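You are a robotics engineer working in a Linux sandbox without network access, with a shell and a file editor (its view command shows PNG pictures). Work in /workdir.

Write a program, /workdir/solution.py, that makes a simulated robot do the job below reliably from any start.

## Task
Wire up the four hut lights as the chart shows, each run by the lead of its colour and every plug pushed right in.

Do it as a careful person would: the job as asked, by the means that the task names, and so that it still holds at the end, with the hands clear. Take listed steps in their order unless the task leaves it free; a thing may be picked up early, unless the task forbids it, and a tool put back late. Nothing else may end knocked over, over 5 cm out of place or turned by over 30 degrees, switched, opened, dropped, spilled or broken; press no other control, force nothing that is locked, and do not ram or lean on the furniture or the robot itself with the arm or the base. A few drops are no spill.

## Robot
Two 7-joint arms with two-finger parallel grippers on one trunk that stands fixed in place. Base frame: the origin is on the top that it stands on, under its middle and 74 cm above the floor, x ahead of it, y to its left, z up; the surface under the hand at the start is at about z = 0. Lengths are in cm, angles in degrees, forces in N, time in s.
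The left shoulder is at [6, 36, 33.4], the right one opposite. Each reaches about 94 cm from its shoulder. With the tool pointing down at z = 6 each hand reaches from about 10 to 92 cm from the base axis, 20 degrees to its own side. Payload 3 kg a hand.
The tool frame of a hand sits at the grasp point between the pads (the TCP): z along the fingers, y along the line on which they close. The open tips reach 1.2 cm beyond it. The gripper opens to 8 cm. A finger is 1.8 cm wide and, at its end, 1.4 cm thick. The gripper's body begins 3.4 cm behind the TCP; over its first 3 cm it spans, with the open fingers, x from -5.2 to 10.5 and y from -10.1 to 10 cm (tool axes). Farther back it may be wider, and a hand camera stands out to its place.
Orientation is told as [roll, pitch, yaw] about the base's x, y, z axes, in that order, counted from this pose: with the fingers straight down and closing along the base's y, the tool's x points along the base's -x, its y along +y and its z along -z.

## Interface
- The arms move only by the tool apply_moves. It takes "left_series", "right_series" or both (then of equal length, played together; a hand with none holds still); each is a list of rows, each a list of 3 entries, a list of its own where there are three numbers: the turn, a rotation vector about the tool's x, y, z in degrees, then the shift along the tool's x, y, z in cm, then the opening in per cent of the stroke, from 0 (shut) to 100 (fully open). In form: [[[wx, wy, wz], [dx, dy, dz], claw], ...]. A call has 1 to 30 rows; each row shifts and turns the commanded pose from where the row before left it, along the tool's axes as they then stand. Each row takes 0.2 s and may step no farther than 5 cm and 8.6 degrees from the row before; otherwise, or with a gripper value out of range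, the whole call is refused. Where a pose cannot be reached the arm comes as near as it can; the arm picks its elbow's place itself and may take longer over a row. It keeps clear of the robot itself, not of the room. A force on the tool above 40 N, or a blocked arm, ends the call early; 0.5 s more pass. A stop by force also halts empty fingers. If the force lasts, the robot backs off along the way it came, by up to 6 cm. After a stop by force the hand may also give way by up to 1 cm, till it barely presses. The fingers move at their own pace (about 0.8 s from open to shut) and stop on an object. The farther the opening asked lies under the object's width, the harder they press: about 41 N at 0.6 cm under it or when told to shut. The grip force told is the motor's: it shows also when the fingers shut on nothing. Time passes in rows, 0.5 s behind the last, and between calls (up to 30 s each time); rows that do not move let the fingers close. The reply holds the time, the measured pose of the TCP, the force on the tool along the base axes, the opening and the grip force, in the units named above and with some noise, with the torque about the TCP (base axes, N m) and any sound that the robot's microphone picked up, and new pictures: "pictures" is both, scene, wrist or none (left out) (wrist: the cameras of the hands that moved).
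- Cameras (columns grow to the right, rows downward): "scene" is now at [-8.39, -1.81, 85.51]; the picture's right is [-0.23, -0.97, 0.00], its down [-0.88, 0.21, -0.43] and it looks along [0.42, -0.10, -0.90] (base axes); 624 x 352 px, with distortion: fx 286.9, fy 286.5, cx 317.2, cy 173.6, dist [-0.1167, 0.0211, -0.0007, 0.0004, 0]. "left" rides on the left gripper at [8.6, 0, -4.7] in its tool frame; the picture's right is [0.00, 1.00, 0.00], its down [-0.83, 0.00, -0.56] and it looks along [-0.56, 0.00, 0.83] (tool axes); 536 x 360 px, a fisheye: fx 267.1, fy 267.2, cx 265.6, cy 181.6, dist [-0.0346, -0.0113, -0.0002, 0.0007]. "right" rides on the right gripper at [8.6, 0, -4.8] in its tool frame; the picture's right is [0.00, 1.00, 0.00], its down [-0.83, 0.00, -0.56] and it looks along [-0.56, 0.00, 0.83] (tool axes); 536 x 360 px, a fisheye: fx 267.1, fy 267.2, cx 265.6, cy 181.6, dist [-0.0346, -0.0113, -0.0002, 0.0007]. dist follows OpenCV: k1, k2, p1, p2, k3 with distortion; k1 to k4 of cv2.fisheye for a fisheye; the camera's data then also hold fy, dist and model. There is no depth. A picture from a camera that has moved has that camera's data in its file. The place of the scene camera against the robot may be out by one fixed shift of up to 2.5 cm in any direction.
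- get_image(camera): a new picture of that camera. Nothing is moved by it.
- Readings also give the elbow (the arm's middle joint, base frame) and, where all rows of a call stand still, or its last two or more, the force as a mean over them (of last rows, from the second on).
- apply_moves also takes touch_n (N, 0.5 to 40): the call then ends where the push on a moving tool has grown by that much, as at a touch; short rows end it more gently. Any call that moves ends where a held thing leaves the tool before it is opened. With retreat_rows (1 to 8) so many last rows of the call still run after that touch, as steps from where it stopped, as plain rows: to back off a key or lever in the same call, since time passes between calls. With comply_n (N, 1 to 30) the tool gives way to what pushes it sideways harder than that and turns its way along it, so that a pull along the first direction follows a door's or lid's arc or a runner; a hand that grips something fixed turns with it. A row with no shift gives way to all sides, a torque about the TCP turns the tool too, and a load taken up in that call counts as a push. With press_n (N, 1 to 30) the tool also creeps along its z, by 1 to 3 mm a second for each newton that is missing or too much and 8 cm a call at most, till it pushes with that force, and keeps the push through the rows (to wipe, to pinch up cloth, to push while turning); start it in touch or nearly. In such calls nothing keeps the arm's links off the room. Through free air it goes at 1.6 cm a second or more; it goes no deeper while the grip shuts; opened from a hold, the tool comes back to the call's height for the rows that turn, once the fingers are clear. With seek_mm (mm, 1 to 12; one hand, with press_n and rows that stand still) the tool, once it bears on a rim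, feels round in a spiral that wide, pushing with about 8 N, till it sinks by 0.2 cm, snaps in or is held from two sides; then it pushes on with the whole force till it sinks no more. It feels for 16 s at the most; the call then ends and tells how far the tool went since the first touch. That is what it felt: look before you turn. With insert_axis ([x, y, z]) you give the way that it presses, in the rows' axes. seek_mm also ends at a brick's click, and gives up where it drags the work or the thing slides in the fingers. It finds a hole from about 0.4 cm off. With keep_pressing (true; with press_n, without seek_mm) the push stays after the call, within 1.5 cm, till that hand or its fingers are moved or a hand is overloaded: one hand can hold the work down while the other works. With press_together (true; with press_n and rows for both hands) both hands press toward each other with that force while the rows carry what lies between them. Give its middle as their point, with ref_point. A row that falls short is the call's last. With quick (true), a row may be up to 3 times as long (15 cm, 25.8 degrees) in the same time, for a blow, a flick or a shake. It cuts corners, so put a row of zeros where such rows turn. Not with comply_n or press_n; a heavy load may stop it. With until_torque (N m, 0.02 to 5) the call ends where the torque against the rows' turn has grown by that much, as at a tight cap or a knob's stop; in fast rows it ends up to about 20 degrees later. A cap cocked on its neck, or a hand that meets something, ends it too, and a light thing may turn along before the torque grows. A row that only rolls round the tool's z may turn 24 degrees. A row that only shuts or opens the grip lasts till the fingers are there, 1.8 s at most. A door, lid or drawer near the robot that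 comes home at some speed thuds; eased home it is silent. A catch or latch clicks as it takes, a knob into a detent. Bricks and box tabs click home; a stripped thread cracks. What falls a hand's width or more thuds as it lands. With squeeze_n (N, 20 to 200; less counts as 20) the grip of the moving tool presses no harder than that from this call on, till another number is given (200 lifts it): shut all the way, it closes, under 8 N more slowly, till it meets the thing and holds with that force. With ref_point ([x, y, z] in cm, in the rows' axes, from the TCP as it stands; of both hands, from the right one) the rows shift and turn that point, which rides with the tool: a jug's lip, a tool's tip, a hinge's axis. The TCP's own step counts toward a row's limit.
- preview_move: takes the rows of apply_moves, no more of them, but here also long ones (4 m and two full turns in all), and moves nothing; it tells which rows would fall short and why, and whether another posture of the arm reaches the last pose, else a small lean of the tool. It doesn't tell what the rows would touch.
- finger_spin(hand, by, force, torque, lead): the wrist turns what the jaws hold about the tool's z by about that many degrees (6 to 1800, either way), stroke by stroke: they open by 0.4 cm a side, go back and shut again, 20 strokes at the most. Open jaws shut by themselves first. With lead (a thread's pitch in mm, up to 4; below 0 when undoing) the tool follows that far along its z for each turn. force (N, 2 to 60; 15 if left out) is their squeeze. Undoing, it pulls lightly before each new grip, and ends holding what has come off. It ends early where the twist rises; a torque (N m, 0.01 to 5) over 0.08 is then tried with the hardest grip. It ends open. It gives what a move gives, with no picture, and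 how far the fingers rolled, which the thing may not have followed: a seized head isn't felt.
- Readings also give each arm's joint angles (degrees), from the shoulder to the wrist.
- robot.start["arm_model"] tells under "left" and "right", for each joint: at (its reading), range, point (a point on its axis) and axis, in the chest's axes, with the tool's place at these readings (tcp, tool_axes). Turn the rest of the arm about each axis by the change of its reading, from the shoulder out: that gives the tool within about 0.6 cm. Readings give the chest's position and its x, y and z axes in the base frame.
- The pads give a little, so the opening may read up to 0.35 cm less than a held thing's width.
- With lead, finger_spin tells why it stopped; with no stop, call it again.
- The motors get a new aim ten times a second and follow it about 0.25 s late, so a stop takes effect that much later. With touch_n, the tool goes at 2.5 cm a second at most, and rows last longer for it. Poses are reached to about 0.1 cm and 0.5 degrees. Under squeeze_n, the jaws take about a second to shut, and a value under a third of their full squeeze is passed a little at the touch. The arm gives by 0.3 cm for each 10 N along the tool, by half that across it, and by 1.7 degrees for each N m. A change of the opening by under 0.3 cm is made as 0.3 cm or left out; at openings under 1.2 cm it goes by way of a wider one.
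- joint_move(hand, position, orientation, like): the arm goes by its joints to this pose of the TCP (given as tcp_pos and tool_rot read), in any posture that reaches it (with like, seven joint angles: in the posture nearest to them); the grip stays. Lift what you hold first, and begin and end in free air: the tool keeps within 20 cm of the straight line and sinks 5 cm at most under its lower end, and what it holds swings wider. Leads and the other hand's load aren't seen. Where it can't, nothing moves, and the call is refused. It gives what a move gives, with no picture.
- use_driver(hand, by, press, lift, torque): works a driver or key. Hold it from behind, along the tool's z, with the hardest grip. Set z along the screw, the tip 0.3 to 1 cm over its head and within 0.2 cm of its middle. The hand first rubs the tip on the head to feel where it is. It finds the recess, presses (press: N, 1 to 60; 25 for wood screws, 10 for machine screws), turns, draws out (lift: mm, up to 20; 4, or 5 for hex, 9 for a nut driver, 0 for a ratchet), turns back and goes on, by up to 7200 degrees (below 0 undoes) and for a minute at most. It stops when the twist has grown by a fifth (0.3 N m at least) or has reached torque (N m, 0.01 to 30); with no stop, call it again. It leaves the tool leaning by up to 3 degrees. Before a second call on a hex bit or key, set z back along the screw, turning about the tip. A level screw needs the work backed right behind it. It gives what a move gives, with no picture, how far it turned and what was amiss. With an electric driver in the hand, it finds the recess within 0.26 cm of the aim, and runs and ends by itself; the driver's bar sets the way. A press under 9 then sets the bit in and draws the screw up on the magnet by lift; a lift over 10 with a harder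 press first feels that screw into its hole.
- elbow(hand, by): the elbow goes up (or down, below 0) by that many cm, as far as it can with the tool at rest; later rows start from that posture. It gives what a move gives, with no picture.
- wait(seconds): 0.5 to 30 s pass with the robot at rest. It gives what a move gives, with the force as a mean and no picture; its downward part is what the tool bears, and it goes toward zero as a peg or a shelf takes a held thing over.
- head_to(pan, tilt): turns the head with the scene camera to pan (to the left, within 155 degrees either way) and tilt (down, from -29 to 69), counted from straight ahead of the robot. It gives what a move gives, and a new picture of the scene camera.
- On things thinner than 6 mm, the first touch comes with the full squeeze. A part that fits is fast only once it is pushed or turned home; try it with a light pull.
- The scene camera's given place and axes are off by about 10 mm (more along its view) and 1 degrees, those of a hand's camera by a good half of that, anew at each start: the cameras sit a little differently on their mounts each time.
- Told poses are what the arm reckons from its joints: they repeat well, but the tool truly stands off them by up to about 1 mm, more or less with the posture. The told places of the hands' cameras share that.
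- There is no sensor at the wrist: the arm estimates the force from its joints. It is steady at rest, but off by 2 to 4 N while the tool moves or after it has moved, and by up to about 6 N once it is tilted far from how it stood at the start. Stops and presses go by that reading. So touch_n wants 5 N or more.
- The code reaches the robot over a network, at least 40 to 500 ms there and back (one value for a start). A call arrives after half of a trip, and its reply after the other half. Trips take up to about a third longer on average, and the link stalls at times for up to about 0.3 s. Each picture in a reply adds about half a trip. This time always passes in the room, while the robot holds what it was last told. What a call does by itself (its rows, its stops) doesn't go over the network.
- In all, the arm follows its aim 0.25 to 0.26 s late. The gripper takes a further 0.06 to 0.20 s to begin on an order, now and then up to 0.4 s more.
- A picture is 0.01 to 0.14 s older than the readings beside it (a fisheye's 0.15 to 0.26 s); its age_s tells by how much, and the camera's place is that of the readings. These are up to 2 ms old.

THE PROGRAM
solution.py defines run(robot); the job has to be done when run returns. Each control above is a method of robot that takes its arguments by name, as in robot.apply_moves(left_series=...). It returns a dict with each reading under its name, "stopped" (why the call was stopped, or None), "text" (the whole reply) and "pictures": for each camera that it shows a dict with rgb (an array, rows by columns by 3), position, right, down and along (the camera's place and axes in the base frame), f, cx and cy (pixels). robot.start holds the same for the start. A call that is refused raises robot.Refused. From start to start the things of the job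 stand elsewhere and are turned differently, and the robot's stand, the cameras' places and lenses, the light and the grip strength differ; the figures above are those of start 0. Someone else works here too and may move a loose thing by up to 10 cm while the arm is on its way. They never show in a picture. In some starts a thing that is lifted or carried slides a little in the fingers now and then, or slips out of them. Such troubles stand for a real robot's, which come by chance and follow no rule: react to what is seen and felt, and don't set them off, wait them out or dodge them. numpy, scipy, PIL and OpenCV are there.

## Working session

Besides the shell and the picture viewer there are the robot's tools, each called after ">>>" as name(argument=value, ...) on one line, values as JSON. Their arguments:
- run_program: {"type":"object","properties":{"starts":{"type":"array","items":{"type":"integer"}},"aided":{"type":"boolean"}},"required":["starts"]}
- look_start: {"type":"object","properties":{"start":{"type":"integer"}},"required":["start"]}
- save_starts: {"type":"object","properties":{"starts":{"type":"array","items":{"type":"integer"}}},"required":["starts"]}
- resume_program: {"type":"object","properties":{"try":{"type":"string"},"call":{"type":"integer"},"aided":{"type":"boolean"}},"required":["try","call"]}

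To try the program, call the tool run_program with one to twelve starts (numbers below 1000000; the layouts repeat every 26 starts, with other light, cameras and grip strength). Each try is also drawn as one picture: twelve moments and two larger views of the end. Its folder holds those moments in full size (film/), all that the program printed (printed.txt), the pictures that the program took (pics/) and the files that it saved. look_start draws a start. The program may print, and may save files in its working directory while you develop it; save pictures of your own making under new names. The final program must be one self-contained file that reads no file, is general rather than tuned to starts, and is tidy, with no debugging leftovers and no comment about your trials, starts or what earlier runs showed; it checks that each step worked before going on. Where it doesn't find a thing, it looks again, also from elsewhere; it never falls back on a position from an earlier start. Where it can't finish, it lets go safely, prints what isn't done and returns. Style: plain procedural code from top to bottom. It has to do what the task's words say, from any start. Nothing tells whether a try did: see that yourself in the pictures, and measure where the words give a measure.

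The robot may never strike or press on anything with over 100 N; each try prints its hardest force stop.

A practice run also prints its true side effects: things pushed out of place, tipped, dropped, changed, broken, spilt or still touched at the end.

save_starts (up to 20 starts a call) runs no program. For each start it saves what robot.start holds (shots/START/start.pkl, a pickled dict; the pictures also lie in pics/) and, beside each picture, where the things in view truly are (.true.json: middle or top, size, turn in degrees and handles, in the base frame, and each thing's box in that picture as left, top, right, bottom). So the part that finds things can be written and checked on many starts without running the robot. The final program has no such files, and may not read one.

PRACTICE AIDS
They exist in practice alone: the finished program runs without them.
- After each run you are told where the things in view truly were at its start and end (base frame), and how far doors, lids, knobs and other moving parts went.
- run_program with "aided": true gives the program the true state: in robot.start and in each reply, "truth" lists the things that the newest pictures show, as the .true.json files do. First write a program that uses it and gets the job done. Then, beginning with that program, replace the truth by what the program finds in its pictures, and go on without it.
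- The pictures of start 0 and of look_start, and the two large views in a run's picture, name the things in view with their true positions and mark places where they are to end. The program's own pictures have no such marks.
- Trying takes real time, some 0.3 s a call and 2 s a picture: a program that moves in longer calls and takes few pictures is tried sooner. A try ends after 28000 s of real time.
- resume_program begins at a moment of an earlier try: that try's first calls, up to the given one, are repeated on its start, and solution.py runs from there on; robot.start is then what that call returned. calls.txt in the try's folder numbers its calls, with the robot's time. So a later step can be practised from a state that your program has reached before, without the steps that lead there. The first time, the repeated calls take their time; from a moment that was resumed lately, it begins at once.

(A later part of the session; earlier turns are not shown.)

>>> run_program(starts=[52000,52002,52003,52004,52006,52008,52009,52014,52017,52018,52021,52025])

```text
start 52000: the program ran to its end; ended at 1467 s after 735 calls; force stops 0; side effects: none; picture: runs/032_start52000/film.png
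truly, at the start (base frame, cm): black lead middle [26.6, -17.6, 0.3]; black plug middle [26.1, 8.9, 0.7], turned 180.0 degrees; black plug middle [26.4, -44.0, 0.7], turned -1.0 degrees; yellow lead middle [35.3, -24.1, 0.3]; yellow plug middle [33.1, 2.4, 0.7], turned 3.0 degrees; yellow plug middle [37.6, -50.7, 0.7], turned -173.0 degrees; blue lead middle [31.3, -12.9, 0.3]; blue plug middle [36.8, 12.6, 0.7], turned 157.0 degrees; blue plug middle [29.9, -39.5, 0.7], turned -21.0 degrees; red lead middle [28.5, 0.0, 0.3]; red plug middle [32.7, 26.2, 0.7], turned -26.0 degrees; red plug middle [24.4, -26.2, 0.7], turned 178.0 degrees; green lead middle [21.1, -14.3, 0.3]; green plug middle [19.6, 12.3, 0.7], turned -2.0 degrees; green plug middle [22.6, -40.8, 0.7], turned -171.0 degrees; wiring chart middle [60.2, -7.2, 13.3], turned -85.0 degrees
truly, at the end (base frame, cm): black lead middle [24.6, -0.2, 0.9]; black plug middle [38.1, 2.0, 2.6], turned -91.0 degrees; black plug middle [38.1, -5.5, 2.6], turned -89.0 degrees; yellow lead middle [24.8, 1.6, 1.0]; yellow plug middle [38.1, 11.0, 2.6], turned 90.0 degrees; yellow plug middle [38.1, -9.5, 2.6], turned -91.0 degrees; blue lead middle [26.1, -28.6, 1.2]; blue plug middle [38.1, -13.5, 2.6], turned 89.0 degrees; blue plug middle [38.1, -43.5, 2.7], turned 100.0 degrees; red lead middle [28.0, 1.1, 1.4]; red plug middle [38.1, 20.0, 2.6], turned 86.0 degrees; red plug middle [38.1, -17.5, 2.6], turned 70.0 degrees; green lead middle [24.4, -27.4, 0.9]; green plug middle [38.1, -21.5, 2.6], turned 90.0 degrees; green plug middle [38.1, -33.5, 2.6], turned -87.0 degrees
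All ten plugs are pushed right in.

start 52002: the program ran to its end; ended at 1347 s after 820 calls; force stops 0; side effects: none; picture: runs/032_start52002/film.png
truly, at the start (base frame, cm): black lead middle [26.0, -22.2, 0.3]; black plug middle [26.5, 4.4, 0.7], turned -2.0 degrees; black plug middle [25.7, -48.9, 0.7], turned 180.0 degrees; yellow lead middle [33.2, -19.6, 0.3]; yellow plug middle [32.0, 6.7, 0.7], turned 16.0 degrees; yellow plug middle [35.7, -45.8, 0.7], turned -163.0 degrees; blue lead middle [35.8, -0.4, 0.3]; blue plug middle [35.5, 26.2, 0.7], turned -8.0 degrees; blue plug middle [37.6, -26.9, 0.7], turned -34.0 degrees; red lead middle [30.9, -9.7, 0.4]; red plug middle [24.7, 16.1, 0.7], turned -166.0 degrees; red plug middle [36.6, -35.5, 0.7], turned 7.0 degrees; green lead middle [32.1, -7.5, 0.3]; green plug middle [33.1, 19.1, 0.7], turned -5.0 degrees; green plug middle [31.8, -34.1, 0.7], turned -169.0 degrees; wiring chart middle [59.6, -21.2, 13.3], turned -90.0 degrees
truly, at the end (base frame, cm): black lead middle [28.1, -6.4, 3.2]; black plug middle [38.1, 2.0, 2.6], turned 91.0 degrees; black plug middle [38.1, -5.5, 2.6], turned -161.0 degrees; yellow lead middle [26.1, -0.1, 1.0]; yellow plug middle [38.1, 11.0, 2.6], turned 90.0 degrees; yellow plug middle [38.1, -9.5, 2.6], turned 21.0 degrees; blue lead middle [40.3, -4.9, 5.3]; blue plug middle [37.9, -13.5, 2.7], turned -85.0 degrees; blue plug middle [43.3, -6.1, 6.3], turned 86.0 degrees; red lead middle [27.8, 1.9, 1.1]; red plug middle [38.1, 19.9, 2.6], turned -87.0 degrees; red plug middle [38.1, -17.4, 2.6], turned 86.0 degrees; green lead middle [24.3, -27.8, 1.0]; green plug middle [38.1, -21.5, 2.6], turned 85.0 degrees; green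 plug middle [38.1, -33.5, 2.7], turned -120.0 degrees
Not done: no plug is in blue hut.

start 52003: the program ran to its end; ended at 1237 s after 768 calls; force stops 0; side effects: none; picture: runs/032_start52003/film.png
truly, at the start (base frame, cm): black lead middle [29.5, -13.7, 0.7]; black plug middle [26.2, 12.5, 0.7], turned -174.0 degrees; black plug middle [28.4, -39.9, 0.7], turned -7.0 degrees; yellow lead middle [30.5, -18.1, 0.3]; yellow plug middle [32.2, 7.6, 0.7], turned 8.0 degrees; yellow plug middle [25.7, -43.7, 0.7], turned -178.0 degrees; blue lead middle [37.3, -14.8, 0.3]; blue plug middle [37.2, 11.8, 0.7], turned -18.0 degrees; blue plug middle [37.3, -41.4, 0.7], turned -47.0 degrees; red lead middle [25.1, 2.2, 0.3]; red plug middle [25.3, 28.9, 0.7], turned -10.0 degrees; red plug middle [25.0, -24.4, 0.7], turned -10.0 degrees; green lead middle [29.7, -10.2, 0.3]; green plug middle [28.6, 16.4, 0.7], turned 1.0 degrees; green plug middle [30.1, -36.8, 0.7], turned 179.0 degrees; wiring chart middle [59.1, -5.9, 13.3], turned -88.0 degrees
truly, at the end (base frame, cm): black lead middle [38.8, 71.4, 0.4]; black plug middle [42.1, 81.1, 0.7], turned -175.0 degrees; black plug middle [38.2, 87.2, 0.7], turned -144.0 degrees; yellow lead middle [24.9, 0.6, 0.8]; yellow plug middle [38.1, 11.0, 2.6], turned 90.0 degrees; yellow plug middle [38.1, -9.5, 2.6], turned -79.0 degrees; blue lead middle [26.8, -27.6, 1.7]; blue plug middle [38.1, -13.5, 2.6], turned -89.0 degrees; blue plug middle [38.1, -43.5, 2.5], turned 142.0 degrees; red lead middle [28.0, 0.5, 1.2]; red plug middle [38.1, 20.0, 2.6], turned 90.0 degrees; red plug middle [38.1, -17.5, 2.6], turned 89.0 degrees; green lead middle [24.3, -27.4, 1.0]; green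 plug middle [38.1, -21.5, 2.6], turned 86.0 degrees; green plug middle [38.1, -33.5, 2.6], turned 84.0 degrees
Not done: no plug is in cells, IN.

start 52004: the program ran to its end; ended at 1067 s after 635 calls; force stops 0; side effects: none; picture: runs/032_start52004/film.png
truly, at the start (base frame, cm): black lead middle [27.0, -17.6, 0.3]; black plug middle [26.3, 9.0, 0.7], turned 1.0 degrees; black plug middle [27.9, -44.2, 0.7], turned -177.0 degrees; yellow lead middle [33.6, -10.2, 0.3]; yellow plug middle [33.5, 16.4, 0.7], turned 180.0 degrees; yellow plug middle [34.3, -36.8, 0.7], turned 2.0 degrees; blue lead middle [30.3, -10.9, 0.3]; blue plug middle [29.6, 15.8, 0.7], turned -22.0 degrees; blue plug middle [30.9, -37.5, 0.7], turned -27.0 degrees; red lead middle [31.5, -2.4, 0.3]; red plug middle [30.3, 24.1, 0.7], turned -175.0 degrees; red plug middle [35.1, -28.7, 0.7], turned 16.0 degrees; green lead middle [18.8, -25.3, 0.3]; green plug middle [11.9, 0.4, 0.7], turned 10.0 degrees; green plug middle [25.8, -51.0, 0.7], turned -159.0 degrees; wiring chart middle [58.6, -20.3, 13.3], turned -91.0 degrees
truly, at the end (base frame, cm): black lead middle [24.6, -0.7, 0.8]; black plug middle [38.1, 2.0, 2.6], turned 149.0 degrees; black plug middle [38.1, -5.5, 2.6], turned -89.0 degrees; yellow lead middle [24.9, 0.9, 0.9]; yellow plug middle [38.1, 11.0, 2.6], turned -133.0 degrees; yellow plug middle [38.1, -9.5, 2.6], turned 86.0 degrees; blue lead middle [26.2, -28.5, 1.1]; blue plug middle [38.1, -13.5, 2.6], turned -111.0 degrees; blue plug middle [38.1, -43.5, 2.6], turned -91.0 degrees; red lead middle [27.9, 1.0, 1.3]; red plug middle [38.1, 20.0, 2.5], turned -166.0 degrees; red plug middle [38.1, -17.5, 2.6], turned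 89.0 degrees; green lead middle [24.3, -27.9, 0.9]; green plug middle [38.1, -21.5, 2.6], turned 89.0 degrees; green plug middle [38.1, -33.5, 2.6], turned 66.0 degrees
All ten plugs are pushed right in.

start 52006: the program ran to its end; ended at 993 s after 639 calls; force stops 0; side effects: none; picture: runs/032_start52006/film.png
truly, at the start (base frame, cm): black lead middle [27.8, -18.6, 0.3]; black plug middle [28.2, 8.0, 0.7], turned -2.0 degrees; black plug middle [27.4, -45.2, 0.7], turned 180.0 degrees; yellow lead middle [34.5, -23.7, 0.3]; yellow plug middle [35.4, 2.2, 0.7], turned -168.0 degrees; yellow plug middle [32.2, -49.6, 0.7], turned 4.0 degrees; blue lead middle [33.6, -10.5, 0.3]; blue plug middle [32.1, 16.1, 0.7], turned -176.0 degrees; blue plug middle [35.1, -37.0, 0.7], turned 3.0 degrees; red lead middle [22.7, -6.5, 0.3]; red plug middle [22.5, 20.2, 0.7], turned -7.0 degrees; red plug middle [23.0, -33.1, 0.7], turned -9.0 degrees; green lead middle [20.4, -21.1, 0.3]; green plug middle [18.8, 5.5, 0.7], turned -2.0 degrees; green plug middle [22.1, -47.7, 0.7], turned -170.0 degrees; wiring chart middle [61.1, -11.7, 13.3], turned -92.0 degrees
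truly, at the end (base frame, cm): black lead middle [24.7, 0.4, 0.8]; black plug middle [38.1, 2.0, 2.6], turned -122.0 degrees; black plug middle [38.1, -5.5, 2.6], turned -91.0 degrees; yellow lead middle [33.7, 1.2, 1.8]; yellow plug middle [38.1, -9.5, 2.6], turned 91.0 degrees; yellow plug middle [38.1, 11.0, 2.6], turned -90.0 degrees; blue lead middle [26.1, -28.5, 1.2]; blue plug middle [38.1, -13.5, 2.6], turned 87.0 degrees; blue plug middle [38.1, -43.5, 2.6], turned -97.0 degrees; red plug middle [41.4, 101.2, 0.9], turned 173.0 degrees; green lead middle [24.3, -27.4, 0.9]; green plug middle [38.1, -21.5, 2.6], turned 88.0 degrees; green plug middle [38.1, -33.5, 2.6], turned -103.0 degrees
Not done: no plug is in red hut, 3.

start 52008: the program ran to its end; ended at 1076 s after 591 calls; force stops 0; side effects: none; picture: runs/032_start52008/film.png
truly, at the start (base frame, cm): black lead middle [36.5, -6.1, 0.3]; black plug middle [36.7, 20.3, 0.7], turned 1.0 degrees; black plug middle [35.4, -32.0, 0.7], turned -165.0 degrees; yellow lead middle [36.2, -20.6, 0.3]; yellow plug middle [33.6, 5.7, 0.7], turned 180.0 degrees; yellow plug middle [38.7, -47.1, 0.7], turned 2.0 degrees; blue lead middle [30.0, -2.1, 0.3]; blue plug middle [28.9, 24.5, 0.7], turned -16.0 degrees; blue plug middle [31.0, -28.7, 0.7], turned -45.0 degrees; red lead middle [24.0, -1.9, 0.3]; red plug middle [24.6, 24.7, 0.7], turned -9.0 degrees; red plug middle [23.5, -28.5, 0.7], turned -11.0 degrees; green lead middle [17.4, -3.6, 0.3]; green plug middle [16.3, 23.0, 0.7], turned -3.0 degrees; green plug middle [18.7, -30.2, 0.7], turned -171.0 degrees; wiring chart middle [60.8, -12.0, 13.3], turned -88.0 degrees
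truly, at the end (base frame, cm): black lead middle [24.7, 5.4, 0.8]; black plug middle [38.1, 7.0, 2.6], turned 90.0 degrees; black plug middle [38.1, -0.5, 2.6], turned 97.0 degrees; yellow lead middle [24.9, 6.8, 1.0]; yellow plug middle [38.1, 16.0, 2.6], turned 89.0 degrees; yellow plug middle [38.1, -4.5, 2.6], turned 89.0 degrees; blue lead middle [26.2, -23.0, 1.1]; blue plug middle [38.1, -8.5, 2.6], turned 85.0 degrees; blue plug middle [38.1, -38.5, 2.6], turned -90.0 degrees; red lead middle [27.9, 6.2, 1.3]; red plug middle [38.1, 25.0, 2.6], turned 90.0 degrees; red plug middle [38.1, -12.5, 2.6], turned 68.0 degrees; green lead middle [24.3, -22.4, 0.9]; green plug middle [38.1, -16.5, 2.6], turned 87.0 degrees; green plug middle [38.1, -28.5, 2.6], turned -83.0 degrees
All ten plugs are pushed right in.

start 52009: the program ran to its end; ended at 1561 s after 925 calls; force stops 2, the hardest at 40 N; side effects: none; picture: runs/032_start52009/film.png
truly, at the start (base frame, cm): black lead middle [23.7, -12.3, 0.3]; black plug middle [23.2, 14.3, 0.7], turned 0.0 degrees; black plug middle [24.3, -38.9, 0.7], turned -178.0 degrees; yellow lead middle [30.1, -19.9, 0.3]; yellow plug middle [30.1, 6.6, 0.7], turned -1.0 degrees; yellow plug middle [30.0, -46.4, 0.7], turned -179.0 degrees; blue lead middle [30.1, -2.5, 0.3]; blue plug middle [28.5, 24.0, 0.7], turned -176.0 degrees; blue plug middle [31.4, -29.1, 0.7], turned -1.0 degrees; red lead middle [19.3, 6.3, 0.3]; red plug middle [19.3, 32.9, 0.7], turned -8.0 degrees; red plug middle [19.3, -20.3, 0.7], turned -10.0 degrees; green lead middle [18.2, -17.7, 0.3]; green plug middle [17.5, 8.9, 0.7], turned -4.0 degrees; green plug middle [19.0, -44.3, 0.7], turned -172.0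 degrees; wiring chart middle [54.2, -6.9, 13.3], turned -87.0 degrees
truly, at the end (base frame, cm): black lead middle [19.6, 4.6, 0.8]; black plug middle [33.1, 7.0, 2.6], turned -98.0 degrees; black plug middle [33.1, -0.5, 2.6], turned 83.0 degrees; yellow lead middle [19.7, 5.7, 0.9]; yellow plug middle [33.1, 16.0, 2.5], turned -114.0 degrees; yellow plug middle [33.1, -4.5, 2.6], turned 90.0 degrees; blue lead middle [21.0, -23.5, 1.2]; blue plug middle [33.1, -8.5, 2.6], turned 90.0 degrees; blue plug middle [33.0, -38.5, 2.7], turned -104.0 degrees; red lead middle [22.9, 6.5, 1.3]; red plug middle [33.1, 25.0, 2.6], turned -91.0 degrees; red plug middle [33.1, -12.4, 2.7], turned -105.0 degrees; green lead middle [19.7, -21.8, 1.1]; green plug middle [33.1, -16.5, 2.6], turned -90.0 degrees; green plug middle [33.1, -28.5, 2.6], turned -92.0 degrees
All ten plugs are pushed right in.

start 52014: the program ran to its end; ended at 1113 s after 709 calls; force stops 0; side effects: none; picture: runs/032_start52014/film.png
truly, at the start (base frame, cm): black lead middle [28.7, -21.1, 0.3]; black plug middle [22.6, 4.0, 0.7], turned 32.0 degrees; black plug middle [29.1, -47.6, 0.7], turned -179.0 degrees; yellow lead middle [34.1, -26.8, 0.3]; yellow plug middle [33.3, -0.2, 0.7], turned -44.0 degrees; yellow plug middle [34.7, -53.4, 0.7], turned -47.0 degrees; blue lead middle [31.0, -4.9, 0.4]; blue plug middle [26.4, 21.2, 0.7], turned 2.0 degrees; blue plug middle [35.8, -31.0, 0.7], turned -177.0 degrees; red lead middle [28.4, -6.3, 0.3]; red plug middle [32.2, 20.0, 0.7], turned -13.0 degrees; red plug middle [24.7, -32.6, 0.7], turned -14.0 degrees; green lead middle [19.3, -16.1, 0.3]; green plug middle [21.9, 10.3, 0.7], turned -174.0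 degrees; green plug middle [17.2, -42.7, 0.7], turned -170.0 degrees; wiring chart middle [62.2, -15.7, 13.3], turned -90.0 degrees
truly, at the end (base frame, cm): black lead middle [24.9, -4.2, 0.9]; black plug middle [38.1, -3.0, 2.7], turned -42.0 degrees; black plug middle [38.1, -10.5, 2.5], turned 73.0 degrees; yellow lead middle [24.9, -3.0, 1.0]; yellow plug middle [38.1, 6.0, 2.6], turned 96.0 degrees; yellow plug middle [38.1, -14.5, 2.6], turned 115.0 degrees; blue lead middle [26.6, -31.7, 1.3]; blue plug middle [38.1, -18.5, 2.6], turned 90.0 degrees; blue plug middle [38.1, -48.5, 2.6], turned 90.0 degrees; red lead middle [28.1, -3.6, 1.5]; red plug middle [38.1, 15.0, 2.6], turned -18.0 degrees; red plug middle [38.1, -22.5, 2.6], turned -92.0 degrees; green lead middle [24.3, -32.0, 0.9]; green plug middle [38.1, -26.5, 2.6], turned 90.0 degrees; green plug middle [38.1, -38.5, 2.6], turned -89.0 degrees
All ten plugs are pushed right in.

start 52017: the program ran to its end; ended at 1164 s after 737 calls; force stops 1, the hardest at 40 N; side effects: none; picture: runs/032_start52017/film.png
truly, at the start (base frame, cm): black lead middle [28.6, -22.7, 0.3]; black plug middle [28.5, 3.9, 0.7], turned 0.0 degrees; black plug middle [29.0, -49.4, 0.7], turned -179.0 degrees; yellow lead middle [35.0, -16.9, 0.3]; yellow plug middle [32.2, 9.4, 0.7], turned -169.0 degrees; yellow plug middle [37.1, -43.4, 0.7], turned 6.0 degrees; blue lead middle [31.2, -4.3, 0.3]; blue plug middle [33.9, 22.0, 0.7], turned 177.0 degrees; blue plug middle [30.1, -30.5, 0.7], turned 3.0 degrees; red lead middle [32.7, -0.1, 0.4]; red plug middle [28.7, 25.9, 0.7], turned 11.0 degrees; red plug middle [36.4, -26.1, 0.7], turned -180.0 degrees; green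 lead middle [31.2, -7.7, 0.4]; green plug middle [29.1, 18.3, 0.7], turned 171.0 degrees; green plug middle [35.1, -33.5, 0.7], turned -173.0 degrees; wiring chart middle [60.4, -7.2, 13.3], turned -87.0 degrees
truly, at the end (base frame, cm): black lead middle [24.5, -0.7, 0.9]; black plug middle [38.1, 2.0, 2.6], turned 90.0 degrees; black plug middle [38.1, -5.5, 2.6], turned 85.0 degrees; yellow lead middle [24.9, 1.6, 0.9]; yellow plug middle [38.1, 11.0, 2.6], turned 88.0 degrees; yellow plug middle [38.1, -9.5, 2.6], turned 79.0 degrees; blue lead middle [26.7, -29.7, 1.1]; blue plug middle [38.1, -43.5, 2.6], turned 90.0 degrees; blue plug middle [38.1, -13.5, 2.6], turned 90.0 degrees; red lead middle [28.3, 0.7, 1.5]; red plug middle [38.1, 20.0, 2.6], turned -93.0 degrees; red plug middle [38.1, -17.5, 2.6], turned -90.0 degrees; green lead middle [25.0, -24.4, 1.1]; green plug middle [38.1, -21.5, 2.6], turned -90.0 degrees; green plug middle [38.1, -33.5, 2.6], turned -91.0 degrees
All ten plugs are pushed right in.

start 52018: the program ran to its end; ended at 1538 s after 829 calls; force stops 2, the hardest at 40 N; side effects: none; picture: runs/032_start52018/film.png
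truly, at the start (base frame, cm): black lead middle [34.5, -24.7, 0.3]; black plug middle [35.8, 1.8, 0.7], turned 4.0 degrees; black plug middle [33.5, -51.3, 0.7], turned 178.0 degrees; yellow lead middle [30.3, -17.2, 0.4]; yellow plug middle [32.4, 9.2, 0.7], turned -4.0 degrees; yellow plug middle [28.8, -43.6, 0.7], turned -180.0 degrees; blue lead middle [30.8, -11.0, 0.4]; blue plug middle [31.4, 15.6, 0.7], turned 173.0 degrees; blue plug middle [29.8, -37.5, 0.7], turned -3.0 degrees; red lead middle [31.8, 2.0, 0.3]; red plug middle [28.9, 28.4, 0.7], turned -163.0 degrees; red plug middle [35.8, -24.4, 0.7], turned 41.0 degrees; green lead middle [20.5, -24.5, 0.3]; green plug middle [19.7, 2.2, 0.7], turned -4.0 degrees; green plug middle [21.5, -51.1, 0.7], turned -172.0 degrees; wiring chart middle [60.9, -20.2, 13.3], turned -96.0 degrees
truly, at the end (base frame, cm): black lead middle [24.9, -2.7, 1.7]; black plug middle [38.1, 1.9, 2.6], turned -88.0 degrees; black plug middle [38.1, -5.5, 2.6], turned -72.0 degrees; yellow lead middle [25.4, 3.9, 1.4]; yellow plug middle [38.0, 11.0, 2.7], turned 158.0 degrees; yellow plug middle [38.1, -9.5, 2.6], turned 89.0 degrees; blue lead middle [27.3, -25.6, 1.1]; blue plug middle [38.1, -13.4, 2.6], turned 84.0 degrees; blue plug middle [38.1, -43.5, 2.6], turned -91.0 degrees; red lead middle [28.6, 0.4, 1.9]; red plug middle [38.1, 20.0, 2.6], turned 90.0 degrees; red plug middle [38.1, -17.5, 2.6], turned 90.0 degrees; green lead middle [24.6, -27.8, 1.1]; green plug middle [38.1, -21.5, 2.6], turned -90.0 degrees; green plug middle [38.1, -33.5, 2.6], turned -89.0 degrees
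All ten plugs are pushed right in.

start 52021: the program ran to its end; ended at 1331 s after 730 calls; force stops 1, the hardest at 40 N; side effects: none; picture: runs/032_start52021/film.png
truly, at the start (base frame, cm): black lead middle [27.2, -30.8, 0.3]; black plug middle [28.1, -4.2, 0.7], turned -3.0 degrees; black plug middle [26.4, -57.4, 0.7], turned 179.0 degrees; yellow lead middle [36.1, -21.6, 0.3]; yellow plug middle [35.4, 5.1, 0.7], turned -21.0 degrees; yellow plug middle [36.8, -48.2, 0.7], turned -148.0 degrees; blue lead middle [32.3, -12.9, 0.3]; blue plug middle [28.5, 13.5, 0.7], turned -139.0 degrees; blue plug middle [34.6, -39.4, 0.7], turned -17.0 degrees; red lead middle [21.7, -21.3, 0.3]; red plug middle [25.1, 5.1, 0.7], turned -177.0 degrees; red plug middle [18.3, -47.7, 0.7], turned 23.0 degrees; green lead middle [19.3, -31.5, 0.3]; green plug middle [20.0, -4.9, 0.7], turned -8.0 degrees; green plug middle [18.9, -58.1, 0.7], turned -175.0 degrees; wiring chart middle [60.5, -10.1, 13.3], turned -89.0 degrees
truly, at the end (base frame, cm): black lead middle [24.4, -6.0, 0.9]; black plug middle [38.1, -3.0, 2.7], turned 88.0 degrees; black plug middle [38.1, -10.5, 2.6], turned 91.0 degrees; yellow lead middle [32.3, -4.6, 1.3]; yellow plug middle [38.1, 6.1, 2.7], turned 86.0 degrees; yellow plug middle [38.1, -14.5, 2.6], turned 91.0 degrees; blue lead middle [26.2, -33.0, 1.0]; blue plug middle [38.1, -18.5, 2.6], turned 88.0 degrees; blue plug middle [38.1, -48.5, 2.6], turned 74.0 degrees; red lead middle [27.9, -3.7, 1.3]; red plug middle [38.1, 15.0, 2.6], turned 90.0 degrees; red plug middle [38.1, -22.5, 2.6], turned 115.0 degrees; green lead middle [24.3, -32.3, 0.9]; green plug middle [38.1, -26.5, 2.6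], turned 64.0 degrees; green plug middle [38.1, -38.5, 2.6], turned 80.0 degrees
All ten plugs are pushed right in.

start 52025: the program ran to its end; ended at 1478 s after 848 calls; force stops 1, the hardest at 40 N; side effects: none; picture: runs/032_start52025/film.png
truly, at the start (base frame, cm): black lead middle [21.3, -12.9, 0.3]; black plug middle [21.2, 13.7, 0.7], turned 0.0 degrees; black plug middle [21.6, -39.5, 0.7], turned -179.0 degrees; yellow lead middle [27.7, -10.8, 0.3]; yellow plug middle [27.3, 15.6, 0.7], turned 173.0 degrees; yellow plug middle [28.0, -37.3, 0.7], turned 1.0 degrees; blue lead middle [28.9, 1.4, 0.3]; blue plug middle [31.8, 27.4, 0.7], turned -2.0 degrees; blue plug middle [24.4, -24.4, 0.7], turned -179.0 degrees; red lead middle [28.6, 2.6, 0.4]; red plug middle [23.3, 27.6, 0.7], turned -177.0 degrees; red plug middle [30.8, -21.7, 0.7], turned -23.0 degrees; green lead middle [15.6, -5.1, 0.3]; green plug middle [14.3, 21.5, 0.7], turned -3.0 degrees; green plug middle [17.0, -31.7, 0.7], turned -171.0 degrees; wiring chart middle [55.2, -3.4, 13.3], turned -88.0 degrees
truly, at the end (base frame, cm): black lead middle [27.1, 7.4, 0.9]; black plug middle [33.1, -0.5, 2.5], turned 85.0 degrees; black plug middle [33.1, 7.0, 2.5], turned -89.0 degrees; yellow lead middle [19.9, 5.8, 0.7]; yellow plug middle [33.1, 16.1, 2.6], turned 89.0 degrees; yellow plug middle [33.1, -4.5, 2.6], turned 81.0 degrees; blue lead middle [21.1, -23.1, 1.0]; blue plug middle [33.1, -8.5, 2.6], turned 93.0 degrees; blue plug middle [33.1, -38.5, 2.6], turned -80.0 degrees; red lead middle [23.9, 5.1, 1.2]; red plug middle [33.1, 25.0, 2.6], turned -96.0 degrees; red plug middle [33.1, -12.4, 2.6], turned 93.0 degrees;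 green lead middle [19.3, -22.6, 0.9]; green plug middle [33.1, -16.5, 2.6], turned 90.0 degrees; green plug middle [33.1, -28.5, 2.7], turned 96.0 degrees
All ten plugs are pushed right in.
```

```bash
cd /workdir && ls && wc -l src/*.py && cat fin.sh mk.sh lg.sh tm.sh && ls runs | tail -30
```

```text
allturns.py
ba.py
bh.py
bh2.py
bk.py
bk2.py
cam.py
cf.py
ch.py
dry.py
e0_left.npy
e0_right.npy
ed.py
ex.py
ex_bench.py
ex_ins.py
fake.py
feas.py
feas2.py
feas3.py
fin.sh
good_024.py
good_031.py
gs.py
hd.py
hf.py
hp.py
hq.py
huts.py
hv.py
ik.py
kin.py
lay.py
lay2.py
ld.py
lg.sh
lib0.py
lint.py
mk.sh
mont.py
nc.py
old_sol.py
ov.py
pics
pl.py
pm.py
pt.py
pt2.py
raw.py
rf.py
rf2.py
ro.py
runs
sc.py
sc2.py
sd.py
sd2.py
shots
show.py
solution.py
sp.py
src
src_013
src_015
src_016
src_021
src_022
src_027
src_031
src_old
start0
sy.sh
syn.py
t1.py
t2.py
t3.py
t4.py
t5.py
t6.py
t7.py
t8.py
t9.py
tm.sh
v
vis.py
   36 src/dbg.py
   34 src/dbg2.py
   56 src/p0_head.py
  355 src/p1_kin.py
  113 src/p2_move.py
  114 src/p3_see.py
  127 src/p4_row.py
  230 src/p5_leads.py
  344 src/p6_choose.py
  333 src/p7_act.py
 1742 total
cat src/p[0-9]*.py > solution.py
cat src/p[0-9]*.py src/dbg.py src/dbg2.py ${1:-ex.py} > solution.py
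f=$1/log.txt; [ -f $f ] || f=$1/printed.txt
grep -v "stop .* \(the force on the tool changed\|it sank and bears\)" $f | sed 's/array(//g; s/np.float64//g; s/  */ /g' | grep -E "${2:-TURN|SETBACK|came|passed its|stopped}" | cut -c1-${3:-150}
d=$1; a=$2; b=$3; f=""; for i in $(seq $a $b); do p=$d/turn$(printf %02d $i).png; [ -f $p ] && f="$f $p"; done; python mont.py v/a.png ${4:-3} ${5:-0.8} $f
027_start222
027_start227
027_start229
027_start230
027_start232
030_start261
030_start265
030_start267
030_start270
030_start271
030_start273
031_start158
031_start216
031_start272
031_start275
031_start276
031_start280
031_start283
032_start52000
032_start52002
032_start52003
032_start52004
032_start52006
032_start52008
032_start52009
032_start52014
032_start52017
032_start52018
032_start52021
032_start52025
```

```bash
cd /workdir && cat src/p0_head.py src/p6_choose.py
```

```text
"""Wire up four hut lights: every lead's two plugs go into the sockets that the chart names.

The robot places the row of boxes and reads the chart. Then it looks over the table and takes one step, again and
again: it draws a lead aside or into reach, or it picks a plug up and pushes it into its socket till it snaps in.

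Lengths are in cm, angles in degrees, forces in N, all in the robot's base frame.
"""
import heapq
import itertools

import cv2
import numpy as np
from scipy import ndimage
from scipy.linalg import block_diag
from scipy.optimize import least_squares
from scipy.sparse.csgraph import dijkstra
from scipy.spatial.distance import cdist
from scipy.spatial.transform import Rotation

HANDS = ("left", "right")
OTHER = {"left": "right", "right": "left"}
UP = np.array([0.0, 0.0, 1.0])

# A plug, measured along its axis from the middle of its barrel.
PLUG_RADIUS, PIN_RADIUS, BARREL_HALF, PIN_END, BOOT_END = 0.7, 0.2, 1.3, 2.2, -2.3
CORD_LENGTH = 48.5

# The row of boxes, measured along its front from the dimmer's middle socket to the left.
SOCKETS = {"red hut": 33.5, "yellow hut": 24.5, "cells": 15.5, "IN": 8.0, "1": 4.0, "2": 0.0, "3": -4.0, "4": -8.0,
           "green hut": -20.0, "blue hut": -30.0}
SOCKET_HEIGHT, SIDE_WALL, ROW_END, FREE_END = 2.6, -45.5, 37.0, 128.5

# What the program knows: filled in by run().
world = {}


class Setback(Exception):
    """A step did not work; the caller may try it in another way."""


def unit(v):
    return v / np.linalg.norm(v, axis=-1, keepdims=True)


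def heading(yaw):
    return np.array([np.cos(np.radians(yaw)), np.sin(np.radians(yaw)), 0.0])


def yaw_of(v):
    return float(np.degrees(np.arctan2(v[1], v[0])))


def wrap(angle):
    return (angle + 180) % 360 - 180




# ---------------------------------------------------------------- choosing what to do

# Grips, each as the hand's turn off the lead's direction and the opening that this takes.
PLUG_GRIPS = (0, 2.4), (20, 3.3), (-20, 3.3), (40, 4.6), (-40, 4.6)
TOWING_GRIPS = PLUG_GRIPS + ((90, 5.8),)
CORD_GRIPS = (0, 1.6), (30, 2.6), (-30, 2.6), (50, 3.8), (-50, 3.8)
GRIP_GAP, HOVER, PUSH = 2.4, 5.0, 20

# For each tilt of the hand that puts a plug in, how far behind the barrel's middle the TCP lies.
GRIP_BEHIND = {12: 0.45, 30: 0.72}

# The leads are wired from right to left. All but the first wait left of the row, side by side in lanes and with
# their near plugs in a staircase: these are the lanes, and how far along the row their far plugs lie.
LANES, DEPTHS = (-17.0, -6.0, 1.0, 8.0), (97, 103, 109, 115)


def free_sockets(colour):
    return [name for name in world["wiring"][colour] if name not in world["seated"]]


def cord_anchor(name):
    """Where the cord leaves a plug that sits in this socket."""
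    return at_socket(name, BARREL_HALF - BOOT_END)


def tried(*tags, near=None):
    """How often a step with these tags has fallen short of seating a plug; only near these points, if any are given."""
    return sum((near is None or np.linalg.norm((near - place)[..., :2], axis=-1) < 2.5) * 1
               for done, place in world["tried"] if set(tags) <= done)


def unease(table, colour, points):
    """How awkward a plug would be to pick up at these points: by the row or the robot, far out, or among leads."""
    behind, along = row_coordinates(points)
    apart = np.linalg.norm(points[..., None, :2] - [SHOULDER["left"][:2], SHOULDER["right"][:2], (0, 0)], axis=-1)
    return (np.maximum(behind + 10.5, 0) / 2 * (along < 43) + np.maximum([24, 24, 19] - apart, 0).sum(-1) / 5
            + np.maximum(-22 - along, 0) / 15 + np.maximum(along - 54, 0) / 6
            + 5 * on_map(table, table["crowding"][colour], points, 0) + 0.7 * tried(colour, near=points))


def seated_block(name):
    return block(at_socket(name, 2.3) - 1.3 * UP, world["row"][1], [4.6, 1.3, 4.0])


def obstacles(table, but=None):
    """The plugs, seated and loose, as boxes."""
    loose = [plug_block(plug) for plug in table["plugs"] if plug is not but]
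    return [seated_block(name) for name in world["seated"]] + loose


def tcp_height(tips, tilt):
    """How high the TCP is when the lowest corner of the tilted fingers is at the height tips."""
    return tips + 1.2 * np.cos(np.radians(tilt)) + 0.9 * abs(np.sin(np.radians(tilt)))


def grip_poses(grip):
    """The tool's poses above a grip and at it; None where the hand has no room."""
    axes = tool_axes(grip["yaw"], grip["tilt"])
    position = grip["point"] + axes[:, 2] * (tcp_height(grip["tips"], grip["tilt"]) - grip["point"][2]) / axes[2, 2]
    poses = [(position - HOVER * axes[:, 2], axes), (position, axes)]
    return poses if all(hand_room(*pose, grip["gap"], grip["things"]) > 0.3 for pose in poses[::-1]) else None


def socket_poses(name, axes, held):
    """Tool poses above and before a socket, right before it and in it, for a plug whose middle is at held."""
    home, back = at_socket(name, BARREL_HALF) - axes @ held, -heading(world["row"][1])
    return [(home + 2.6 * back + 2.5 * UP, axes), (home + 1.5 * back, axes), (home, axes)]


def in_hand(tilt, along=0.0):
    """A point on a held plug's axis, in the tool's frame."""
    return tool_axes(0, tilt).T @ [GRIP_BEHIND[tilt] + along, 0, -0.9]


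def socket_postures(hand, name, tilt):
    """Postures from which a plug held at this tilt goes into a socket, and their costs."""
    if (hand, name, tilt) not in world["socket postures"]:
        goals, costs = [np.zeros((0, 7))], [np.zeros(0)]
        neighbours = [seated_block(other) for other in SOCKETS if other != name]
        for roll in (0, -5, 5, -10, 10, -16, 16):
            poses = socket_poses(name, tool_axes(world["row"][1], tilt, roll), in_hand(tilt))
            if hand_room(*poses[-1], GRIP_GAP, neighbours) > -0.2:
                postures, cost = good_postures(hand, poses, GRIP_GAP)
                goals.append(postures)
                costs.append(cost + abs(roll) / 40)
        world["socket postures"][hand, name, tilt] = np.vstack(goals), np.concatenate(costs)
    return world["socket postures"][hand, name, tilt]


def leash_of(colour, held_end, used=0.0, track=()):
    """Where the lead is fast, how much cord is free, where that cord ends in the tool's frame, and its track."""
    for name in seated_ends(colour):
        return cord_anchor(name), CORD_LENGTH - 2.5 - used, held_end, ()
    return np.zeros(3), 1000.0, held_end, track


def track_in(point, name):
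    """Two points to pass on a long pull to a socket, which lay the cord well before the row."""
    start, end = row_coordinates(point)[1], max(SOCKETS[name] + 6, -12)
    return [on_row(-12, min(start - 15, 28)), on_row(-14, end)] if start > end + 20 else ()


def track_out(point, berth):
    """Two points to pass on the pull to a berth: between the row's end and the left arm's foot, then into the lane."""
    (behind, along), lane = row_coordinates(point), row_coordinates(berth)[0]
    along = max(along + 4, ROW_END)
    return [on_row(np.clip(behind + lane / 3, -10.5, -7.5), along), on_row(max(lane - 3, -11), along + 20)]


def plugging_cost(table, plug, name):
    """What putting a plug into this socket does to the lead's other end, or to the plugs that its loop will cover."""
    colour, alongs = plug["colour"], [SOCKETS[end] for end in world["wiring"][plug["colour"]]]
    others = [other for other in table["plugs"] if other is not plug]
    if seated_ends(colour):
        return 0.25 * sum(min(alongs) - 3 < row_coordinates(other["middle"])[1] < max(alongs) + 3 for other in others)
    twisted = (SOCKETS[name] > np.mean(alongs)) != (plug["yaw"] > world["row"][1])
    for mate in (other for other in others if other["colour"] == colour):
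        cord = (mate["middle"] - cord_anchor(name)) * [1, 1, 0]
        slack = CORD_LENGTH - np.linalg.norm(cord)
        moved = mate["middle"] + unit(cord) * min(slack, 0.4 * slack)
        worse = unease(table, colour, moved) - unease(table, colour, mate["middle"])
        return 4.0 * twisted + max(slack, 0) / 20 + max(-slack, 0) / 50 + 0.6 * worse
    return 4.0 * twisted + 0.5


def plugging_ideas(table, plug):
    """Ways to pick a plug up as it lies and put it in; the tips stay above any other cord that lies beside it."""
    colour, things = plug["colour"], obstacles(table, plug)
    costs = {name: plugging_cost(table, plug, name) for name in free_sockets(colour)}
    for (turn, gap), tilt in itertools.product(PLUG_GRIPS, GRIP_BEHIND):
        yaw, reach = plug["yaw"] + turn, gap / 2 + 1.7
        beside = foreign(marks_on(table, patch(plug["middle"], yaw, (-1.8, 1.0), (-reach, reach))), colour).sum() > 3
        tips = 0.33 if beside else 0.12
        back = GRIP_BEHIND[tilt] - (tcp_height(tips, tilt) - PLUG_RADIUS) * np.tan(np.radians(tilt))
        grip = {"plug": plug, "part": "plug", "point": plug["middle"] - back * heading(plug["yaw"]), "back": back,
                "yaw": yaw, "tilt": tilt, "gap": gap, "tips": tips, "things": things, "widths": (1.0, 1.4)}
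        for name, hand in itertools.product(costs, HANDS):
            cost = (costs[name] + abs(turn) / 80 + beside * tilt / 30 + 0.1 * (tilt > 12) + 12 * plug["covered"]
                    + 0.4 * tried(name, hand, tilt) + tried(colour, "plug", near=plug["middle"]))
            yield {"cost": cost, "grip": grip, "hand": hand, "socket": name,
                   "leash": leash_of(colour, in_hand(tilt, BOOT_END), track=track_in(plug["middle"], name))}


def landings(table, plugs, point, trails):
    """The best few places to draw a point of a lead to, with costs; trails are the lengths from it to the plugs."""
    colour = plugs[0]["colour"]
    spots = on_row(*(-np.mgrid[10:23:2, -54:28:3].reshape(2, -1, 1)), point[2])
    anchor, length, *_ = leash_of(colour, None, trails[0])
    way = np.linalg.norm(spots - point, axis=1)
    costs = way / 80 + 99 * ((way < 6) | (np.linalg.norm(spots - anchor, axis=1) > length - 2))
    others = np.array([other["middle"] for other in table["plugs"] if other["colour"] != colour]).reshape(-1, 3)
    costs += 0.3 * unease(table, colour, spots)
    for plug, trail in zip(plugs, trails):
        middles = np.tile(plug["middle"], (len(spots), 1))
        for share in np.linspace(0, 1, 20):
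            pull = (point + share * (spots - point) - middles) * [1, 1, 0] + 1e-6
            middles += unit(pull) * np.maximum(np.linalg.norm(pull, axis=1, keepdims=True) - trail, 0)
        pushed = np.linalg.norm(point - plug["middle"]) - np.linalg.norm(spots - middles, axis=1)
        freed = np.minimum(np.linalg.norm(middles - plug["middle"], axis=1) / 6, 1)
        relief = unease(table, colour, plug["middle"]) if len(plugs) == 2 else -1.0
        costs += (unease(table, colour, middles) - relief + np.maximum(pushed, 0) / 8
                  - freed * min(12 * plug["covered"] + 2 * (not plug["fit"]), 3))
        apart = np.linalg.norm(np.linspace(spots, middles, 25)[:, :, None] - others, axis=-1).min(0)
        costs += np.maximum(1 - apart / (4 if trail else 8), 0).sum(1)
    best = []
    for i in np.argsort(costs):
        if len(best) < 4 and costs[i] < 9 and all(np.linalg.norm(spots[i] - spot) > 7 for _, spot in best):
            best.append((costs[i], spots[i]))
    return best


def towing_holds(table, plugs):
    """The places on a lead to draw it by: part, plug, point, the lead's direction there, lengths to the plugs, cost."""
    for plug in (plug for plug in plugs if plug["fit"]):
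        trails = [(np.linalg.norm(other["middle"] - plug["middle"]) + CORD_LENGTH + 4) / 2 * (other is not plug)
                  for other in plugs]
        yield "plug", plug, plug["middle"], plug["yaw"], trails, 12 * plug["covered"]
    anchors = [cord_anchor(name) for name in seated_ends(plugs[0]["colour"])]
    points, yaws, lengths = trace_cord(table, plugs[0]["colour"], [plug["middle"] for plug in plugs] + anchors)
    if anchors:
        lengths = np.maximum(lengths[:1], CORD_LENGTH - lengths[1:])
    for point, yaw, trails in zip(points, yaws, lengths.T):
        if 4.5 < trails.min() < 36:
            yield "cord", plugs[trails.argmin()], point, yaw, np.minimum(trails, CORD_LENGTH), 0.9


def towing_ideas(table, plugs, berth=None):
    """Ways to draw a lead, by a plug or by its cord, to its berth or else to where its plugs are easier to pick up."""
    colour = plugs[0]["colour"]
    for part, plug, point, along, trails, risk in towing_holds(table, plugs):
        if berth is None:
            spots = landings(table, plugs, point, trails)
        elif plug is max(plugs, key=lambda plug: plug["middle"][1]) and min(trails) < 20:
            spots = [(min(trails) / 20, berth - min(trails) * heading(world["row"][1] + 90) + point[2] * UP)]
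        else:
            continue
        things = obstacles(table, plug if part == "plug" else None)
        leash = leash_of(colour, np.zeros(3), trails[0], () if berth is None else track_out(point, berth))
        risk += 1.2 + 0.3 * tried(colour, "tow") + tried(colour, part, "tow", near=point)
        for turn, gap in TOWING_GRIPS if part == "plug" else CORD_GRIPS:
            under = marks_on(table, patch(point, along + turn, (-1.0, 1.0), (-gap / 2 - 1.6, gap / 2 + 1.6)))
            beside = foreign(under, colour).sum() > 2
            if part == "cord" and (beside or (under == MARK[colour]).mean() > 0.2):
                continue
            for yaw, tilt in itertools.product((along + turn, along + turn + 180), (8, 30, -12)):
                grip = {"plug": plug, "part": part, "point": point, "back": 0.0, "yaw": yaw, "tilt": tilt, "gap": gap,
                        "tips": 0.33 if part == "plug" else -0.05, "things": things,
                        "widths": (0.9, 4.8) if part == "plug" else (0.12, 0.6)}
                slippery = abs(turn) / 100 + (turn == 90) + abs(tilt - 8) / (150 if part == "plug" else 40)
                for (cost, spot), hand in itertools.product(spots, HANDS):
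                    yield {"cost": cost + risk + slippery + 0.2 * beside, "grip": grip, "hand": hand, "socket": None,
                           "spot": spot, "far": berth is not None, "leash": leash}


def endings(idea):
    """The ways in which a step may end: the poses where a tow lets go, and the arm's postures there or at the socket.

    A towing hand best turns with the cord, but any other turn will do."""
    grip = idea["grip"]
    if idea["socket"]:
        yield None, socket_postures(idea["hand"], idea["socket"], grip["tilt"])
        return
    ends = [cord_anchor(name) - 14 * heading(world["row"][1]) for name in seated_ends(grip["plug"]["colour"])]
    ends += [grip["point"]] * idea["far"]
    swing = sum(wrap(yaw_of(idea["spot"] - end) - grip["plug"]["yaw"]) for end in ends if grip["part"] == "plug")
    swing += wrap(2 * (grip["plug"]["yaw"] - grip["yaw"])) / 2 * (grip["gap"] < 5.5 and grip["part"] == "plug")
    turns = [swing, swing / 2, 0, 50, -50]
    for turn in (turn for k, turn in enumerate(turns) if all(abs(turn - other) > 20 for other in turns[:k])):
        poses = grip_poses(dict(grip, point=idea["spot"], yaw=grip["yaw"] + turn, tips=grip["tips"] + 0.35))
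        if poses:
            yield poses, good_postures(idea["hand"], poses, grip["gap"])


def with_postures(idea):
    """The idea with the postures to start from and what they cost; None if the arm can't take those at both ends."""
    grip, hand = idea["grip"], idea["hand"]
    if "poses" not in grip:
        grip["poses"] = grip_poses(grip)
    if not grip["poses"] or (idea["socket"] and not len(socket_postures(hand, idea["socket"], grip["tilt"])[1])):
        return None
    if hand not in grip:
        grip[hand] = good_postures(hand, grip["poses"], grip["gap"])
    for _, goals in endings(idea) if len(grip[hand][1]) else ():
        if len(goals[1]):
            costs = grip[hand][1] + (cdist(grip[hand][0], goals[0]) / 400 + goals[1]).min(1)
            cost = idea["cost"] + costs.min() + 0.25 * (hand != world["hands"][0])
            return dict(idea, starts=(grip[hand][0], costs), cost=cost)
    return None


def with_route(way):
    """The way with one posture to start from, if the arm can get there and carry the lead on from there; else None."""
    hand, grip, (postures, costs) = way["hand"], way["grip"], way["starts"]
    usable = costs < costs.min() + 1.3
    for drop, goals in endings(way):
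        for _ in range(2):
            if not usable.any() or not len(goals[1]):
                break
            path = plan_carry(hand, (postures[usable], costs[usable]), goals, way["leash"])
            if path is None:
                break
            approach = plan_travel(hand, joints(hand), path[:1], np.zeros(1), grip["gap"], PARK[OTHER[hand]], 4)
            if approach:
                return dict(way, approach=approach, path=path, drop=drop, goals=goals)
            usable &= abs(postures - path[0]).max(1) > 40
    return None


def unseen_plug(table, colour):
    """A stand-in for a plug that no view shows: the far end of what shows of its cord."""
    known = [plug["middle"] for plug in table["plugs"] if plug["colour"] == colour]
    known += [cord_anchor(name) for name in seated_ends(colour)] + [on_row(-15, 0)]
    points, _, (lengths,) = trace_cord(table, colour, known[:1])
    if not (lengths < 60).any():
        return []
    end = points[np.where(lengths < 60, lengths, 0).argmax()]
    return [{"colour": colour, "middle": end + PLUG_RADIUS * UP, "yaw": 0.0, "fit": 0, "covered": 0}]


def share_out_berths(table):
    """Where each waiting lead's far plug is to lie: in lanes that keep the order in which the leads lie now."""
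    def depth(colour):
        behind, along = row_coordinates(table["grid"][table["marks"] == MARK[colour]])
        return np.median(np.r_[behind[along > 5], -15])

    waiting = list(world["wiring"])[1:]
    lanes = waiting[:1] + sorted(waiting[1:], key=depth)
    return {colour: on_row(LANES[lanes.index(colour)], along) for colour, along in zip(waiting, DEPTHS)}


def in_the_way(table, colour):
    """Whether a lead lies before the row, or has at least not been drawn away from it."""
    plugs = [plug for plug in table["plugs"] if plug["colour"] == colour]
    alongs = [row_coordinates(plug["middle"])[1] for plug in plugs]
    return bool(plugs) and (min(alongs) < ROW_END - 4 or (max(alongs) < 55 and all(plug["yaw"] > 0 for plug in plugs)))


def tasks(table):
    """What there is to do, as (extra cost, colour, berth): finish a lead, clear the table, then begin the next one."""
    order = list(world["wiring"])
    begun = [colour for colour in order if len(seated_ends(colour)) == 1]
    loose = [colour for colour in order if not seated_ends(colour)]
    astray = [colour for colour in loose[1:] if in_the_way(table, colour)]
    for colour in begun:
        yield 0.0, colour, None
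    for colour in astray:
        berth = world["berths"][colour]
        yield 8.0 * bool(begun) + (LANES[-1] - row_coordinates(berth)[0]) / 20, colour, berth
    for place, colour in enumerate(loose):
        wait = min(place, 1) * (6.0 if loose[0] in order[:2] else 2.0)
        yield 8.0 * bool(begun) + 9.0 * bool(astray) + wait * (colour not in astray), colour, None


def ideas_for(table, colour, berth):
    """All ideas for one lead: to plug it in or draw it into reach, or else to draw it to this berth."""
    plugs = [plug for plug in table["plugs"] if plug["colour"] == colour]
    ideas = [idea for plug in plugs if berth is None for idea in plugging_ideas(table, plug)]
    if len(plugs) < len(free_sockets(colour)) and all(row_coordinates(plug["middle"])[1] < ROW_END for plug in plugs):
        plugs += unseen_plug(table, colour)
    return ideas + (list(towing_ideas(table, plugs, berth)) if plugs else [])


def choose_step(table):
    """The cheapest next step. Ideas are worked out best first, and only as far as it takes to tell."""
    numbers, routes = itertools.count(), 0
    queue = sorted((extra - 3, next(numbers), {"task": task, "extra": extra}) for extra, *task in tasks(table))
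    while queue and routes < 12:
        _, number, idea = heapq.heappop(queue)
        if "task" in idea:
            for new in ideas_for(table, *idea["task"]):
                new["cost"] += idea["extra"]
                heapq.heappush(queue, (new["cost"] + 0.8, next(numbers), new))
        elif "starts" not in idea:
            way = with_postures(idea)
            if way:
                heapq.heappush(queue, (way["cost"], number, way))
        elif len(idea["grip"][idea["hand"]][1]):
            way, routes = with_route(idea), routes + 1
            if way:
                return way
            idea["grip"][idea["hand"]] = (), ()
    return None
```

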